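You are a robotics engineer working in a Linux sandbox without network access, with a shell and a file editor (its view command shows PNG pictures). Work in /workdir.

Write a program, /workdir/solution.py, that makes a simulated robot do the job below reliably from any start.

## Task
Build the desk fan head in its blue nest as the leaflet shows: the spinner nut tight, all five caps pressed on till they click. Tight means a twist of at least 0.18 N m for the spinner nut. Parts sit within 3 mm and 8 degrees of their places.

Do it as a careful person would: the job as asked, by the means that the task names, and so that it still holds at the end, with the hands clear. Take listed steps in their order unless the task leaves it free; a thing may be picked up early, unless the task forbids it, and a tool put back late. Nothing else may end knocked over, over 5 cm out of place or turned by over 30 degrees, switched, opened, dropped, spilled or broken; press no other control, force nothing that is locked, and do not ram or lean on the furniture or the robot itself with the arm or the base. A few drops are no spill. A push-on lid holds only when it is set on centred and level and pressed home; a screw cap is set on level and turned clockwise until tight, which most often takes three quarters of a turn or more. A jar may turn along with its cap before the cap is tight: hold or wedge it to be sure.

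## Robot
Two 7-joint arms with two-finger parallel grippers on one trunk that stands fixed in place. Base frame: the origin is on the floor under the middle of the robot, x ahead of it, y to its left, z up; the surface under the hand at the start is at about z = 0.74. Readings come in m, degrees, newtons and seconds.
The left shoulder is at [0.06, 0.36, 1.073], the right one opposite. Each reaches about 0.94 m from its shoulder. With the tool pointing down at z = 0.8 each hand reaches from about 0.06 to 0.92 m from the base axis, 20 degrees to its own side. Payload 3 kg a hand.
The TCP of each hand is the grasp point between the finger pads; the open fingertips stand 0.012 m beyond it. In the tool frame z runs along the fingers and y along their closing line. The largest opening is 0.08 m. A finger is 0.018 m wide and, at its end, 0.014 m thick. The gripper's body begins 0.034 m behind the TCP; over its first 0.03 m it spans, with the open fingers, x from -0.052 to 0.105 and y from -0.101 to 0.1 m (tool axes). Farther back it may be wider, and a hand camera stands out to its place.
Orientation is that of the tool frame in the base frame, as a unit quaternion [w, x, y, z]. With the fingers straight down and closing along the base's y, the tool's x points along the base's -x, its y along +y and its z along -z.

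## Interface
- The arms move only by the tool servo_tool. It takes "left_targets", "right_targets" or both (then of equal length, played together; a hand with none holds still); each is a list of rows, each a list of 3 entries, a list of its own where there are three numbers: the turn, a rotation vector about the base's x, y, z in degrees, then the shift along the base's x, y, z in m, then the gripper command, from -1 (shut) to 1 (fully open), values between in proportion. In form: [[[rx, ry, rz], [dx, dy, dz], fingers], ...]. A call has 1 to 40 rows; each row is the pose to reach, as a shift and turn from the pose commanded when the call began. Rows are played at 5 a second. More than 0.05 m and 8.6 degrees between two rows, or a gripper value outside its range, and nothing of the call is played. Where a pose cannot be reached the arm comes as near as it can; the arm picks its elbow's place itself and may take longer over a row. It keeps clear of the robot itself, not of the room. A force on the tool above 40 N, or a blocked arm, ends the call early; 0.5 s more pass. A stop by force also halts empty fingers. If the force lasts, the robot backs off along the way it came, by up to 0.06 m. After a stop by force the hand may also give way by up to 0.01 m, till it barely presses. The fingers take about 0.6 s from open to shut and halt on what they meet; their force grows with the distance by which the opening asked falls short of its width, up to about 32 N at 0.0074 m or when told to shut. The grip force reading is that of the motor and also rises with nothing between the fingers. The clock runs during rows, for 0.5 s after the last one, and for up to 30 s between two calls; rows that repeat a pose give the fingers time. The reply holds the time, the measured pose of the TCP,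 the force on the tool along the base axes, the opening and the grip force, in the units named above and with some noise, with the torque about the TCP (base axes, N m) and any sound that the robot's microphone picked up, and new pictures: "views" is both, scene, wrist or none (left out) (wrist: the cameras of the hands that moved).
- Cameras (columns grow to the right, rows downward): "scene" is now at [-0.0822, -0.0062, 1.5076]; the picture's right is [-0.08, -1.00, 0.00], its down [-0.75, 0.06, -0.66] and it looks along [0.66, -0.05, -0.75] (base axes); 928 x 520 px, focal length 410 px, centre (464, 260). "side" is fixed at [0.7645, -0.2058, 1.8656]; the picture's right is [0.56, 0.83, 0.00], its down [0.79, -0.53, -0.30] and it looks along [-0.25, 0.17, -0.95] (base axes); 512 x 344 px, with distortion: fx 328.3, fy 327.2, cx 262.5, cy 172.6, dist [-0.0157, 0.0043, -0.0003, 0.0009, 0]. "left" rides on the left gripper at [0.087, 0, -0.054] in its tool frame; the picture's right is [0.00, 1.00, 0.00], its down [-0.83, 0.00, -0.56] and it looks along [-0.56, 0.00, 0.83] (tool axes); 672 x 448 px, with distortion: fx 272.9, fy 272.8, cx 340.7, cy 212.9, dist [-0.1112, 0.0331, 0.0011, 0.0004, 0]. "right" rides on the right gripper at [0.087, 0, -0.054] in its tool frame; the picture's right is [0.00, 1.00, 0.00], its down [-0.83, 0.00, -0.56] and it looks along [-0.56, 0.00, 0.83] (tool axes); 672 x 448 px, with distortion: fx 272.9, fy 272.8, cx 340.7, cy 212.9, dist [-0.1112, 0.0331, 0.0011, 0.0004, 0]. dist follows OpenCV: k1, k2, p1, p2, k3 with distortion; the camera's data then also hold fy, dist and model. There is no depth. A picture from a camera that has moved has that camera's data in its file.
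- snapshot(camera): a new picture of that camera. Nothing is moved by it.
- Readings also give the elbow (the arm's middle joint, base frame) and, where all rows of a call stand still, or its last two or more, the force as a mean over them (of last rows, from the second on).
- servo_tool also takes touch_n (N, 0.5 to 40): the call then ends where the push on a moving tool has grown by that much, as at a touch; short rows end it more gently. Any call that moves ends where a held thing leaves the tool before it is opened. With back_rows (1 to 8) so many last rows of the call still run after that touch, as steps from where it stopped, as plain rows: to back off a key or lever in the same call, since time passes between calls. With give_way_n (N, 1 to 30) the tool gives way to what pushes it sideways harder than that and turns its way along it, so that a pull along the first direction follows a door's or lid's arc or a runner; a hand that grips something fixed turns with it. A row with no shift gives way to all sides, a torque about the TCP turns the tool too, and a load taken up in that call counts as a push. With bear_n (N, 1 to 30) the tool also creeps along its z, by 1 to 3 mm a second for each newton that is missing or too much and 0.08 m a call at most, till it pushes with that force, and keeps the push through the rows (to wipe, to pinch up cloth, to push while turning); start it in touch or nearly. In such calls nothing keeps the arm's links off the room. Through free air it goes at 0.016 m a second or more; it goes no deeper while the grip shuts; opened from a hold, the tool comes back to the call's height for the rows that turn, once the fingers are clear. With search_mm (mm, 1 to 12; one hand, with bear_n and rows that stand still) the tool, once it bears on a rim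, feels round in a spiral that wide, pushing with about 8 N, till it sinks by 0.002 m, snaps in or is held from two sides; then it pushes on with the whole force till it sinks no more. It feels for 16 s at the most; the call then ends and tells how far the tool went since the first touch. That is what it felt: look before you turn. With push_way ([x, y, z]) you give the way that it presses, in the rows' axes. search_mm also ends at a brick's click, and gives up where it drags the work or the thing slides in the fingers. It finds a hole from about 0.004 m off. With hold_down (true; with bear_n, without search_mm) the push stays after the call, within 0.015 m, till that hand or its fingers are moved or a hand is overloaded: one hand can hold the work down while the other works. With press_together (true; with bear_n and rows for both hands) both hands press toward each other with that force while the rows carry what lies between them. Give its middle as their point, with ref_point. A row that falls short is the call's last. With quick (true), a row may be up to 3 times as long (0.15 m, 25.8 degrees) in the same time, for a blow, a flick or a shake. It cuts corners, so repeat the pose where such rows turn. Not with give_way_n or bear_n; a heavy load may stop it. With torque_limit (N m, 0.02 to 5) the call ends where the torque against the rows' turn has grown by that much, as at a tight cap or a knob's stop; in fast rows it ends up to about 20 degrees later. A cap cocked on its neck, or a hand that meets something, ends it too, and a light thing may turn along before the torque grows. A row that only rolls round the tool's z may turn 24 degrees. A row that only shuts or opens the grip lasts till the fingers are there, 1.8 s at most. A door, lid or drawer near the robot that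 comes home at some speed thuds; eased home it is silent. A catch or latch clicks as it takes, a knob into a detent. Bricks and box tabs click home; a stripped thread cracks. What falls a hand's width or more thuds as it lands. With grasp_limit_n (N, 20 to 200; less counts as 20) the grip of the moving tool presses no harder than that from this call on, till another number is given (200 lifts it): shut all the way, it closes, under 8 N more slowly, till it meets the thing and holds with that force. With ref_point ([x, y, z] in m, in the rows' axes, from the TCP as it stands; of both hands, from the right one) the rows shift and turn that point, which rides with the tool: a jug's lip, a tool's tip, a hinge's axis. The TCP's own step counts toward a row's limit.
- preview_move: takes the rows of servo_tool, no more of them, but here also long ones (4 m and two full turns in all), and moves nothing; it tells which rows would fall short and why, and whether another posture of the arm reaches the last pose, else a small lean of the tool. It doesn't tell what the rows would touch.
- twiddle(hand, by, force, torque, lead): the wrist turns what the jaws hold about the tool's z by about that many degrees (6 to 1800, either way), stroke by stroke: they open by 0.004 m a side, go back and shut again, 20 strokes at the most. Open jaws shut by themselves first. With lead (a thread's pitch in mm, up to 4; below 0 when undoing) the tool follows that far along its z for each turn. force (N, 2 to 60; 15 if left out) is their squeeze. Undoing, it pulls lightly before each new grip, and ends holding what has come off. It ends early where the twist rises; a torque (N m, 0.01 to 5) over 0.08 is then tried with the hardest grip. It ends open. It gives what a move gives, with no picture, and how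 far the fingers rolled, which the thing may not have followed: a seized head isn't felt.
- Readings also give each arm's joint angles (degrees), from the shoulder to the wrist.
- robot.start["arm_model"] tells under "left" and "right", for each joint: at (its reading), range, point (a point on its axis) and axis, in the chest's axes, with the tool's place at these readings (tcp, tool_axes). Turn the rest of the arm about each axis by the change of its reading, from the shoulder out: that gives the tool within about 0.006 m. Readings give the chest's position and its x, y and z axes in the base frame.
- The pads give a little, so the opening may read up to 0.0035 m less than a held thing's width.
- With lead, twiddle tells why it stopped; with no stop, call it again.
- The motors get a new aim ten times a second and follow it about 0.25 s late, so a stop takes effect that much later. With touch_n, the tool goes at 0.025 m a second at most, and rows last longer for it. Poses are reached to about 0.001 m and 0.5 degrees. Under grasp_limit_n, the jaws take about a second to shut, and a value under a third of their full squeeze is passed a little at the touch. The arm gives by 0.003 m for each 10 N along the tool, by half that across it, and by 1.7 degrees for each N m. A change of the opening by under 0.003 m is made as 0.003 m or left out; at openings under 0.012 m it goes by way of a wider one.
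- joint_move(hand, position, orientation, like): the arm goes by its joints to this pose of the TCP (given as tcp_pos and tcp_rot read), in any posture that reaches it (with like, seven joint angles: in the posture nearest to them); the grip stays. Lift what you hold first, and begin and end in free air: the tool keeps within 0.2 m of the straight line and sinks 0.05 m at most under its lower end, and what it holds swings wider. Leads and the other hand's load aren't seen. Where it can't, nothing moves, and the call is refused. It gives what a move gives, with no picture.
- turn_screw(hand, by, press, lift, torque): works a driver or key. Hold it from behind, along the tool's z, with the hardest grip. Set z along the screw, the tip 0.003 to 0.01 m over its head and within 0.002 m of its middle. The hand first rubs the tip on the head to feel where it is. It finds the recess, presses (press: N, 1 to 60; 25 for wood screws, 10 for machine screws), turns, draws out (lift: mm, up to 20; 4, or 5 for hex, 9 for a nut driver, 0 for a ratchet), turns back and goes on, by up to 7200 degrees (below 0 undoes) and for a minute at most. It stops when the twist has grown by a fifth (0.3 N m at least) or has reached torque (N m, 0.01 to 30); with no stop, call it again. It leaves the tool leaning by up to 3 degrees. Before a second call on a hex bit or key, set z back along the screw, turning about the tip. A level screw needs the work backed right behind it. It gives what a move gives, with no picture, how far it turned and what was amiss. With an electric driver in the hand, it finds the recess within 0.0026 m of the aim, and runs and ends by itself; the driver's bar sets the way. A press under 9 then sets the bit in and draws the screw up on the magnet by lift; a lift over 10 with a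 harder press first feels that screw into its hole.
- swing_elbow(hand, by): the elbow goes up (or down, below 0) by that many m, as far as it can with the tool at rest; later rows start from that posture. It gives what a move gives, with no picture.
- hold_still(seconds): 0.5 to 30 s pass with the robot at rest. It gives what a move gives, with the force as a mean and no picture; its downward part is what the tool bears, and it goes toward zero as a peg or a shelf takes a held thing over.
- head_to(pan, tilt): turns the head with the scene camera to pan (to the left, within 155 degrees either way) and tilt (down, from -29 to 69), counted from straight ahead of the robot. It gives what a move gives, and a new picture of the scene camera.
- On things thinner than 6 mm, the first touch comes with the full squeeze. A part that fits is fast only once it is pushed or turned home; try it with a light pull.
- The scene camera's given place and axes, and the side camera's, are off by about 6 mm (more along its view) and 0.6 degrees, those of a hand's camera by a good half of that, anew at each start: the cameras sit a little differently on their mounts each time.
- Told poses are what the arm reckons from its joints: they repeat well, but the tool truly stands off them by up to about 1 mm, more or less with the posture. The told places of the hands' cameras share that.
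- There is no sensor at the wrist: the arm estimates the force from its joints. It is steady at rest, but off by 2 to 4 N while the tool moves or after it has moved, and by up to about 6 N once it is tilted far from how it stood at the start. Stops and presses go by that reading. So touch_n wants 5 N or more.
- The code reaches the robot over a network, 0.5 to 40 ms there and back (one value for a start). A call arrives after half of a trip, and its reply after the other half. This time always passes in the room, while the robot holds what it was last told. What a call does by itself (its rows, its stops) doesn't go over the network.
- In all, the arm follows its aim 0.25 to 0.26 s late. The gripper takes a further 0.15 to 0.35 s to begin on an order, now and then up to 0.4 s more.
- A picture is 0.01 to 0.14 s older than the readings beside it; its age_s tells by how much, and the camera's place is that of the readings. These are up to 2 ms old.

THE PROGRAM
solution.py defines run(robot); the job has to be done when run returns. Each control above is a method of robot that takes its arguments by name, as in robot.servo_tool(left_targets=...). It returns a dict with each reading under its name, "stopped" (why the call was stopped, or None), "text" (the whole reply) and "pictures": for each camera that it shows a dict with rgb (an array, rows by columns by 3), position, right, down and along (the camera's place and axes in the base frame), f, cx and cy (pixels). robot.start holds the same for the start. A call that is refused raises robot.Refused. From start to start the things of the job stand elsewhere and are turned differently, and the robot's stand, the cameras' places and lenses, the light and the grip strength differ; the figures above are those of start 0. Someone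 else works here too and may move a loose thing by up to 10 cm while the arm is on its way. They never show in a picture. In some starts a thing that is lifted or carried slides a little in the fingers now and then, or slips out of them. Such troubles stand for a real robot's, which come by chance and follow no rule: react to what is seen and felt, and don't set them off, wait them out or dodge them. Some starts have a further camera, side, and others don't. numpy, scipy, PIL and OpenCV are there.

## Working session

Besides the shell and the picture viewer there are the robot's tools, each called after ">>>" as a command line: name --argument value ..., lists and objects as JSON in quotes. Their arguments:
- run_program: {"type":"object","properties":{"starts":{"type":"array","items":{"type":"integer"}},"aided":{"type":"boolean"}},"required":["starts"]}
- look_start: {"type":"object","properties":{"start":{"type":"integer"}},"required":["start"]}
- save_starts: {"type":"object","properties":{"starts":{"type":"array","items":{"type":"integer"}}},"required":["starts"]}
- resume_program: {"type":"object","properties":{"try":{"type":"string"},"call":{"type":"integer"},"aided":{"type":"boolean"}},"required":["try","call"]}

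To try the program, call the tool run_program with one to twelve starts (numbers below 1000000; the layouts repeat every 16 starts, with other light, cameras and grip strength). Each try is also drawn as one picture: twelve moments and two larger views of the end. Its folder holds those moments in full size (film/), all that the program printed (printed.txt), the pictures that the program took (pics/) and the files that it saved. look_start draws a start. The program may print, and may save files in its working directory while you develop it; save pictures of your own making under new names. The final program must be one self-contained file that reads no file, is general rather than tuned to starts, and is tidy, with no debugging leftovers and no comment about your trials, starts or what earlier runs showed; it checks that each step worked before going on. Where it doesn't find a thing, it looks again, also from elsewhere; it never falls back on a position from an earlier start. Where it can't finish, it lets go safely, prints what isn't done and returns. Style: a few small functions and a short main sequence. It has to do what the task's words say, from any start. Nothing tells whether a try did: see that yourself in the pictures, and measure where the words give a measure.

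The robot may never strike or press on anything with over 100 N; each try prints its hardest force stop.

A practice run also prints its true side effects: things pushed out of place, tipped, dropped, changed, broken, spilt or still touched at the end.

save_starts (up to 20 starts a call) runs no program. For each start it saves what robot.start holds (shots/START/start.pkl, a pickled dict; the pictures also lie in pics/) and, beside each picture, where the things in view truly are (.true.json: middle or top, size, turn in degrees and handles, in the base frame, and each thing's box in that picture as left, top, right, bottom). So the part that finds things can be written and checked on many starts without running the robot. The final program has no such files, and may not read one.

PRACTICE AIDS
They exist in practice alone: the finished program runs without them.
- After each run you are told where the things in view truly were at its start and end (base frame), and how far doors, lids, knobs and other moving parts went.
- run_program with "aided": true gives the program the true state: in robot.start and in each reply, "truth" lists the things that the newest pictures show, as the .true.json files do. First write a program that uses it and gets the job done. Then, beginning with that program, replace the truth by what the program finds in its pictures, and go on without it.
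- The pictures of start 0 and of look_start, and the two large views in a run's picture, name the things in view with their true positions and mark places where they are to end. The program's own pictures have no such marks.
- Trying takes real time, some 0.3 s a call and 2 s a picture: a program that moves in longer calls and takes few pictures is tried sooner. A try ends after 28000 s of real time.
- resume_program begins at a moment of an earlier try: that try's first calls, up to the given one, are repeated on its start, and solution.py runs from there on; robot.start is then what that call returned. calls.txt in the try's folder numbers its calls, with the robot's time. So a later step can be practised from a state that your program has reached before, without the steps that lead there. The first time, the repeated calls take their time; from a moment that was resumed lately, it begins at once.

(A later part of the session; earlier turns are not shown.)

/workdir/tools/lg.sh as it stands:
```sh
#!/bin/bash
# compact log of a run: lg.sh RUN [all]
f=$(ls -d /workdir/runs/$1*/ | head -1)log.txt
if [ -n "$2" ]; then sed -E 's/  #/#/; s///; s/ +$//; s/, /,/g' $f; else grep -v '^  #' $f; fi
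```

```bash
cd /workdir && ls runs/023_start9 runs/023_start9/pics | head -30; head -30 runs/023_start9/calls.txt; grep -n "snap" runs/023_start9/log.txt | head -5; grep -h -o "stopped[^|]*" runs/*/log.txt | sed -E 's/[0-9.]+/N/g' | sort | uniq -c | sort -rn | head -20; grep -h -o "heard[^|]*" runs/*/log.txt | sort | uniq -c; cat exp/e6.py | head -70
```

```text
runs/023_start9:
calls.txt
film
film.png
log.txt
pics
printed.txt
solution.py
store.pkl

runs/023_start9/pics:
000_left.json
000_left.png
000_right.json
000_right.png
000_scene.json
000_scene.png
000_side.json
000_side.png
005_left.json
005_left.png
007_left.json
007_left.png
009_left.json
009_left.png
014_left.json
014_left.png
017_left.json
017_left.png
026_left.json
1 1.8 s joint_move
2 2.8 s servo_tool
3 5.3 s servo_tool
4 5.3 s snapshot
5 7.5 s servo_tool
6 7.5 s snapshot
7 9.7 s servo_tool
8 9.7 s snapshot
9 11.4 s servo_tool
10 14.2 s joint_move
11 15.9 s servo_tool
12 15.9 s snapshot
13 17.3 s servo_tool
14 17.3 s snapshot
15 18.6 s servo_tool
16 20.8 s servo_tool
17 22.7 s servo_tool
18 24.4 s servo_tool
19 26.2 s servo_tool
20 27.7 s servo_tool
21 27.8 s snapshot
22 29.1 s servo_tool
23 30.5 s servo_tool
24 32.4 s servo_tool
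25 32.5 s snapshot
26 33.8 s servo_tool
27 35.0 s servo_tool
28 36.9 s servo_tool
29 37.0 s snapshot
30 38.3 s servo_tool
     40 stopped in row N (right hand): the force on the tool changed by as much as was asked; the commanded pose now lies on the row's line, as far along as the tool got
     14 stopped in row N (left hand): the held thing left the tool; the commanded pose is now the measured one
      8 stopped in row N (right hand):
      7 stopped in row N')
      5 stopped in row N (right hand): the force on the tool passed its limit at N N (the readings are from after the stop); the commanded pose is now the measured one
      5 stopped in row N (right hand): the force on the tool changed by as much as was asked; the commanded pose now lies on the row's line, as far along as t")
      5 stopped in row N (right hand): it sank and bears again, or is held from two sides; the commanded pose is now the measured one
      5 stopped in row N (left hand): the force on the tool passed its limit at N N (the readings are from after the stop); the commanded pose is now the measured one
      3 stopped in row N (right hand): ([N, N, N], [N, -N, N]) 
      2 stopped: the twist at the wrist rose to the torque asked for
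      2 stopped in row N') ([N, N, -N], [N, -N, N], 'the right tool w') N
      1 stopped in row N') ([N, -N, -N], [-N, N, N], 'the right tool w') N
      1 stopped in row N') ([N, -N, -N], [-N, -N, N], 'the right tool w') N
      1 stopped in row N') ([-N, N, -N], [N, N, N], 'the right tool w') N
      1 stopped in row N (right hand): the force on the tool passed its limit at N N (the readings are from after the stop); the commanded pose is now the measured one F [N, -N, -N] w N j [-N, -N, N, N, N, N, N] t N
      1 stopped in row N (right hand): the force on the tool changed by as much as was asked; the commanded pose now lies on the row's line, as far along as the tool got [ N -N  N ]
      1 stopped in row N (right hand): ([N, N, N], [N, -N, N]) N the right tool went since the first touch: [-N, -N, -N]
      1 stopped in row N (right hand): ([N, N, N], [-N, -N, N]) N the right tool went since the first touch: [N, N, N] 
      1 stopped in row N (right hand): ([N, N, N], [-N, -N, N]) N the right tool went since the first touch: [N, -N, N]
      1 stopped in row N (right hand): ([-N, N, N], [N, -N, N]) N the right tool went since the first touch: [-N, N, -N]
      6 heard: snap
      1 heard: thud
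def experiment(robot):
    L, R, H, B = resumed(robot)
    # ring, by its wall
    P = shift(0.7054, 0.1385, TABLE) @ turn('z', -102.45)
    grip = turn('z', 0) @ shift(0.0826, 0, 0.0297 + 0.002) @ downward(90)
    R.open(0.08)
    views = around(R, shift(0.67, 0.07, 0.88) @ downward(40, 15), ((0, 35), (0, -35), (50, 0)))
    P, a = fit(sight(views, SHAPES['ring']), P, (3, 3, 1, .1, .1, 3)); log('ring', show(P), a); keep('ring', views, P)
    G = P @ grip; R.open(0.03); R.line(shift(z=0.03) @ G); R.line(G, 0.025, rest=1, touch_n=8)
    R.open(0, 6); rel = inverse(R.tool) @ P; R.line(shift(z=0.06) @ G, 0.1, rest=2)
    rel = inhand(R, 'ring', rel, (1.5, 1.5, 1.5, 1.5, 1.5, 1.5))
    at = lambda z, yaw=-90: B @ shift(z=z * MM) @ turn('z', yaw) @ inverse(rel)
    goto(R, at(124), rest=2)
    rel = inhand(R, 'ring', rel, (1.5, 1.5, 1.5, 1.5, 1.5, 1.5))
    R.line(at(122), rest=1); keep('hover', R.look())
    R.line(at(80), 0.01, touch_n=6); log('ring', where(R, B, rel), R.torque.tolist())
    inhand(R, 'ring', rel, (1.5, 1.5, 1.5, 1.5, 1.5, 1.5))
    R.open(0.012, 5); R.line(shift(z=0.06) @ R.aim, 0.05); R.open(0.08)
    locate(R, 'ring', B @ shift(z=0.0743), shift(z=0.02) @ H, (1, 1, 5, 2, 2, 2))
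    # guard, by its boss
    P = shift(0.6851, -0.2819, TABLE) @ turn('z', 88.63 - 90)
    views = around(R, shift(*P[:2, 3], 0.85) @ downward(0), ((-70, 35), (-70, -35), (0, 0)))
    P, a = fit(sight(views, SHAPES['guard']), P, (3, 3, 1, .1, .1, 3)); log('guard', show(P), a); keep('guard', views, P)
    G = P @ shift(z=0.035) @ downward(); R.open(0.05); R.line(shift(z=0.02) @ G); R.line(G, 0.025, rest=1, touch_n=8); log(note(R))
    R.open(0, 6); rel = inverse(R.tool) @ P; R.line(shift(z=0.06) @ G, 0.1, rest=2)
    rel = inhand(R, 'guard', rel, (1.5, .5, 1.5, 1.5, 1.5, 1.5))
    goto(R, at(124, 0), rest=2); keep('hover', R.look())
    R.line(at(103, 0), 0.01, touch_n=6); log('guard', where(R, B, rel), R.torque.tolist())
    R.open(0.05, 5); R.line(shift(z=0.06) @ R.aim, 0.05); R.open(0.08)
    locate(R, 'guard', B @ shift(z=0.104), shift(z=0.03) @ H, (1, 1, 5, 2, 2, 2))
    for kind, xy, spot, top, yaw in (('stud cap', (0.404, -0.192), STUDS[2], 116, 45), ('stud cap', (0.56, -0.311), STUDS[3], 116, -45), ('centre cap', (0.5843, -0.4503), (0, 0), 142, 0)):
        rel = take(R, kind, xy, height=0.017 if kind == 'stud cap' else 0.0145)
        F = B @ shift(spot[0] * MM, spot[1] * MM)
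        at = lambda z: F @ shift(z=z * MM) @ turn('z', yaw) @ inverse(rel)
        goto(R, at(top + 6), rest=2); keep('hover', R.look())
        R.line(at(top - 12), 0.01, touch_n=5); log(kind, where(R, F, rel))
        for f in (5, 10, 15, 20, 25, 30):
            R.play([R.aim] * 8, bear_n=f); log(f, where(R, F, rel)[:2], note(R))
        R.aim = R.tool; inhand(R, kind, rel, (1, .3, 2, 1, 3, 1))
        R.open(R.width + 0.01, 5); R.line(shift(z=0.05) @ R.aim, 0.05); R.open(0.08)
        locate(R, kind, F @ shift(z=(top - 8) * MM), R.aim, (1, 1, 5, 2, 2, 0), first=False)
```

```bash
cd /workdir && tools/lg.sh 015 | cut -c1-170 | head -60; tools/lg.sh 014 | cut -c1-200 | tail -22; grep -h "twi" runs/014*/log.txt | cut -c1-500
```

```text
unreachable [False False]
Traceback (most recent call last):
  File "solution.py", line 552, in run
    experiment(Recorder(robot))
    ~~~~~~~~~~^^^^^^^^^^^^^^^^^
  File "solution.py", line 652, in experiment
    views = around(R, shift(*P[:2, 3], 0.86) @ downward(-12), ((-70, 35), (-70, -35), (0, 0), (0, -80)))
  File "solution.py", line 576, in around
    if k == 0 and first: goto(arm, T, rest=2)
                         ~~~~^^^^^^^^^^^^^^^^
  File "solution.py", line 560, in goto
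    if not ok.all(): log('unreachable', ok); raise Failed('unreachable')
                                             ^^^^^^^^^^^^^^^^^^^^^^^^^^^
<run_path>.Failed: unreachable

cpu 0.0340744300000001
locate disc [ 484.38 -549.54  739.77] ypr [-0. -0. -0.] 0.86
inhand disc [-0.27  0.04  0.01] ypr [-0.02  0.45 -0.14] 0.84 w 0.0477
disc ([0.6, 0.6, 94.2], [1, -1, 2], 'stopped in row 9')
locate nut [ 469.24 -381.76  741.45] ypr [-0. -0. -0.] 0.45
inhand nut [-1.05  0.02 -0.44] ypr [-0.   -0.55 -0.11] 0.4 w 0.0274
nut ([0.8, -0.3, 110.5], [2, -4, 1], 'stopped in row 7')
bear ([0.9, -0.2, 110.5], [1, -4, 5], '')
turn 140 ([0.6, -0.5, 110.4], [1, -4, 6], '') [0.09, 0.12, 0.03]
turn 110 ([-0.5, -1.1, 110.3], [-1, -2, 5], '') [0.12, 0.05, 0.08]
turn 80 ([-1.0, -1.0, 110.3], [0, -4, 7], '') [0.34, 0.35, -0.03]
turn 50 ([-1.6, -1.1, 110.2], [3, -1, 6], '') [0.18, 0.19, 0.0]
turn 20 ([-1.5, -0.4, 110.1], [2, -1, 8], '') [-0.04, -0.07, 0.02]
turn -10 ([-1.3, 0.3, 109.9], [3, 0, 4], '') [-0.09, 0.15, 0.02]
turn -40 ([-1.1, 0.5, 109.8], [0, -4, 8], '') [-0.16, -0.02, 0.0]
turn -70 ([-1.2, 0.9, 109.8], [0, -3, 6], '') [-0.01, 0.07, 0.07]
twiddle ([-1.2, 0.1, 108.6], [0, -3, 1], 'fingers rolled: ') [0.34, 0.0, 0.02] 0.0424 fingers rolled: 720.0 | strokes: 5
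twiddle ([-0.8, 1.0, 104.9], [-1, 2, 0], 'fingers rolled: ') [-0.43, -0.14, 0.03] 0.0435 fingers rolled: 720.0 | strokes: 5
twiddle ([-1.0, -0.2, 102.8], [0, 1, -1], 'fingers rolled: ') [-0.19, 0.0, -0.01] 0.0424 fingers rolled: 522.0 | strokes: 5 | stopped: the twist at the wrist rose to the torque asked for
locate nut [606.14 -69.9  843.05] ypr [-0.1  -2.13 -0.25] 0.45
cpu 0.6580280790000002
  #48 twi r t390 p[604.8, -71.1, 865.8] F[-0.1, -2.7, 0.7] w42.4 {'by': 720, 'force': 30, 'torque': 0.3, 'lead': 1.25} fingers rolled: 720.0 | strokes: 5
twiddle ([-1.2, 0.1, 108.6], [0, -3, 1], 'fingers rolled: ') [0.34, 0.0, 0.02] 0.0424 fingers rolled: 720.0 | strokes: 5
  #49 twi r t441 p[605.3, -70.1, 862.1] F[-1.4, 1.6, 0.0] w43.5 {'by': 720, 'force': 30, 'torque': 0.3, 'lead': 1.25} fingers rolled: 720.0 | strokes: 5
twiddle ([-0.8, 1.0, 104.9], [-1, 2, 0], 'fingers rolled: ') [-0.43, -0.14, 0.03] 0.0435 fingers rolled: 720.0 | strokes: 5
  #50 twi r t488 p[606.0, -70.7, 860.0] F[0.4, 1.3, -1.2] w42.4 {'by': 720, 'force': 30, 'torque': 0.3, 'lead': 1.25} fingers rolled: 522.0 | strokes: 5 | stopped: the twist at the wrist rose to the torque asked for
twiddle ([-1.0, -0.2, 102.8], [0, 1, -1], 'fingers rolled: ') [-0.19, 0.0, -0.01] 0.0424 fingers rolled: 522.0 | strokes: 5 | stopped: the twist at the wrist rose to the torque asked for
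```

```bash
cd /workdir && tools/lg.sh 016 | cut -c1-170 | head -70; grep -n "snap" runs/016*/log.txt | grep -v "# *[0-9]* sna" | cut -c1-250 | head
```

```text
ring [705.48 138.93 740.46] ypr [-102.52    0.09    0.11] 0.9032332881667524
inhand ring [ 0.53 -0.17 -0.02] ypr [-0.06  0.57 -0.05] 0.08 w 0.0
inhand ring [ 0.07 -0.55  0.06] ypr [ 0.37  0.06 -0.59] 0.09 w 0.0
ring ([-0.0, -0.2, 80.3], [0, -1, 1], '') [0.23, 0.0, -0.01]
inhand ring [0.5  0.19 0.18] ypr [-0.27 -0.19 -0.  ] 0.1 w 0.0
locate ring [605.53 -70.7  812.38] ypr [0.78 0.44 1.25] 0.28
guard [ 685.73 -281.84  740.14] ypr [-1.39  0.03 -0.02] 0.7859762827994768

inhand guard [-0.31 -0.27 -0.58] ypr [-0.14 -0.16 -0.03] 0.76 w 0.035
guard ([0.1, -0.1, 102.7], [1, 0, 1], '') [0.0, 0.07, 0.06]
locate guard [606.18 -70.25 840.19] ypr [0.05 0.48 0.49] 0.66
locate stud cap [ 405.74 -191.72  739.88] ypr [ 0. -0.  0.] 0.86
inhand stud cap [-0.1   0.03 -0.11] ypr [ 0.   -0.16  0.01] 0.8 w 0.0131
stud cap ([0.1, 0.0, 114.0], [0, 0, 1], 'stopped in row 6')
5 ([0.0, 0.0, 109.4], [-2, 0, 5]) 
10 ([0.2, -0.3, 109.2], [-4, -1, 10]) 
15 ([0.6, -0.4, 109.2], [-3, -6, 14]) 
20 ([0.3, -0.7, 107.7], [-5, -6, 22]) heard: snap
25 ([0.7, -0.7, 107.5], [-7, -6, 24]) 
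30 ([0.5, -1.1, 106.1], [-9, -8, 31]) 
inhand stud cap [-0.63 -0.04  1.05] ypr [-0.    0.46  0.04] 0.86 w 0.013
locate stud cap [ 542.97 -134.64  848.14] ypr [-0.1   0.08 -0.06] 0.87
locate stud cap [ 561.49 -310.9   739.79] ypr [-0. -0.  0.] 0.84
inhand stud cap [ 0.3  -0.01 -0.02] ypr [-0.   -0.23 -0.01] 0.91 w 0.0128
stud cap ([0.6, -0.3, 113.7], [1, 0, 3], 'stopped in row 8')
5 ([0.1, -0.6, 112.5], [3, -2, 3]) 
10 ([1.5, -0.9, 108.6], [3, -5, 10]) 
15 ([3.2, -0.5, 107.1], [3, -5, 14]) heard: snap
20 ([4.4, -2.0, 105.9], [4, -6, 20]) 
25 ([4.8, -1.6, 104.3], [3, -9, 25]) 
30 ([5.0, -1.7, 104.0], [1, -10, 29]) 
inhand stud cap [0.2  0.01 1.39] ypr [ 0.    1.31 -0.18] 0.91 w 0.0126
locate stud cap [ 670.07 -134.12  848.29] ypr [-0.1   0.35  0.17] 0.89
locate centre cap [ 585.09 -450.23  740.02] ypr [-0. -0.  0.] 0.93
inhand centre cap [-0.26 -0.01  0.22] ypr [-0.   -1.18 -0.06] 0.92 w 0.0328
centre cap ([0.3, -0.0, 135.6], [2, -2, 0], 'stopped in row 1')
5 ([-0.0, 0.3, 133.2], [2, -2, 4]) 
10 ([0.4, 0.6, 132.9], [1, -2, 10]) 
15 ([0.7, 0.6, 131.5], [0, -4, 14]) heard: snap
20 ([1.1, 0.7, 131.5], [-2, -3, 20]) 
25 ([1.1, 0.9, 131.6], [-4, -4, 26]) 
30 ([1.5, 0.9, 130.2], [-3, -5, 30]) 
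inhand centre cap [-0.93  0.04  2.05] ypr [-0.04 -0.45 -0.16] 0.93 w 0.0326
locate centre cap [606.37 -68.93 871.84] ypr [-0.1  -0.8   0.18] 0.86
cpu 1.989373109
81:  #87 ser r t597 p[541.9, -134.6, 864.4] F[-5.3, -5.8, 22.3] w13.1 {'bear_n': 20} heard: snap
82:20 ([0.3, -0.7, 107.7], [-5, -6, 22]) heard: snap
116:  #121 ser r t640 p[672.3, -134.4, 864.4] F[3.3, -5.3, 14.3] w12.8 {'bear_n': 15} heard: snap
117:15 ([3.2, -0.5, 107.1], [3, -5, 14]) heard: snap
153:  #156 ser r t688 p[606.6, -69.5, 885.8] F[-0.1, -3.6, 14.1] w32.8 {'bear_n': 15} heard: snap
154:15 ([0.7, 0.6, 131.5], [0, -4, 14]) heard: snap
```

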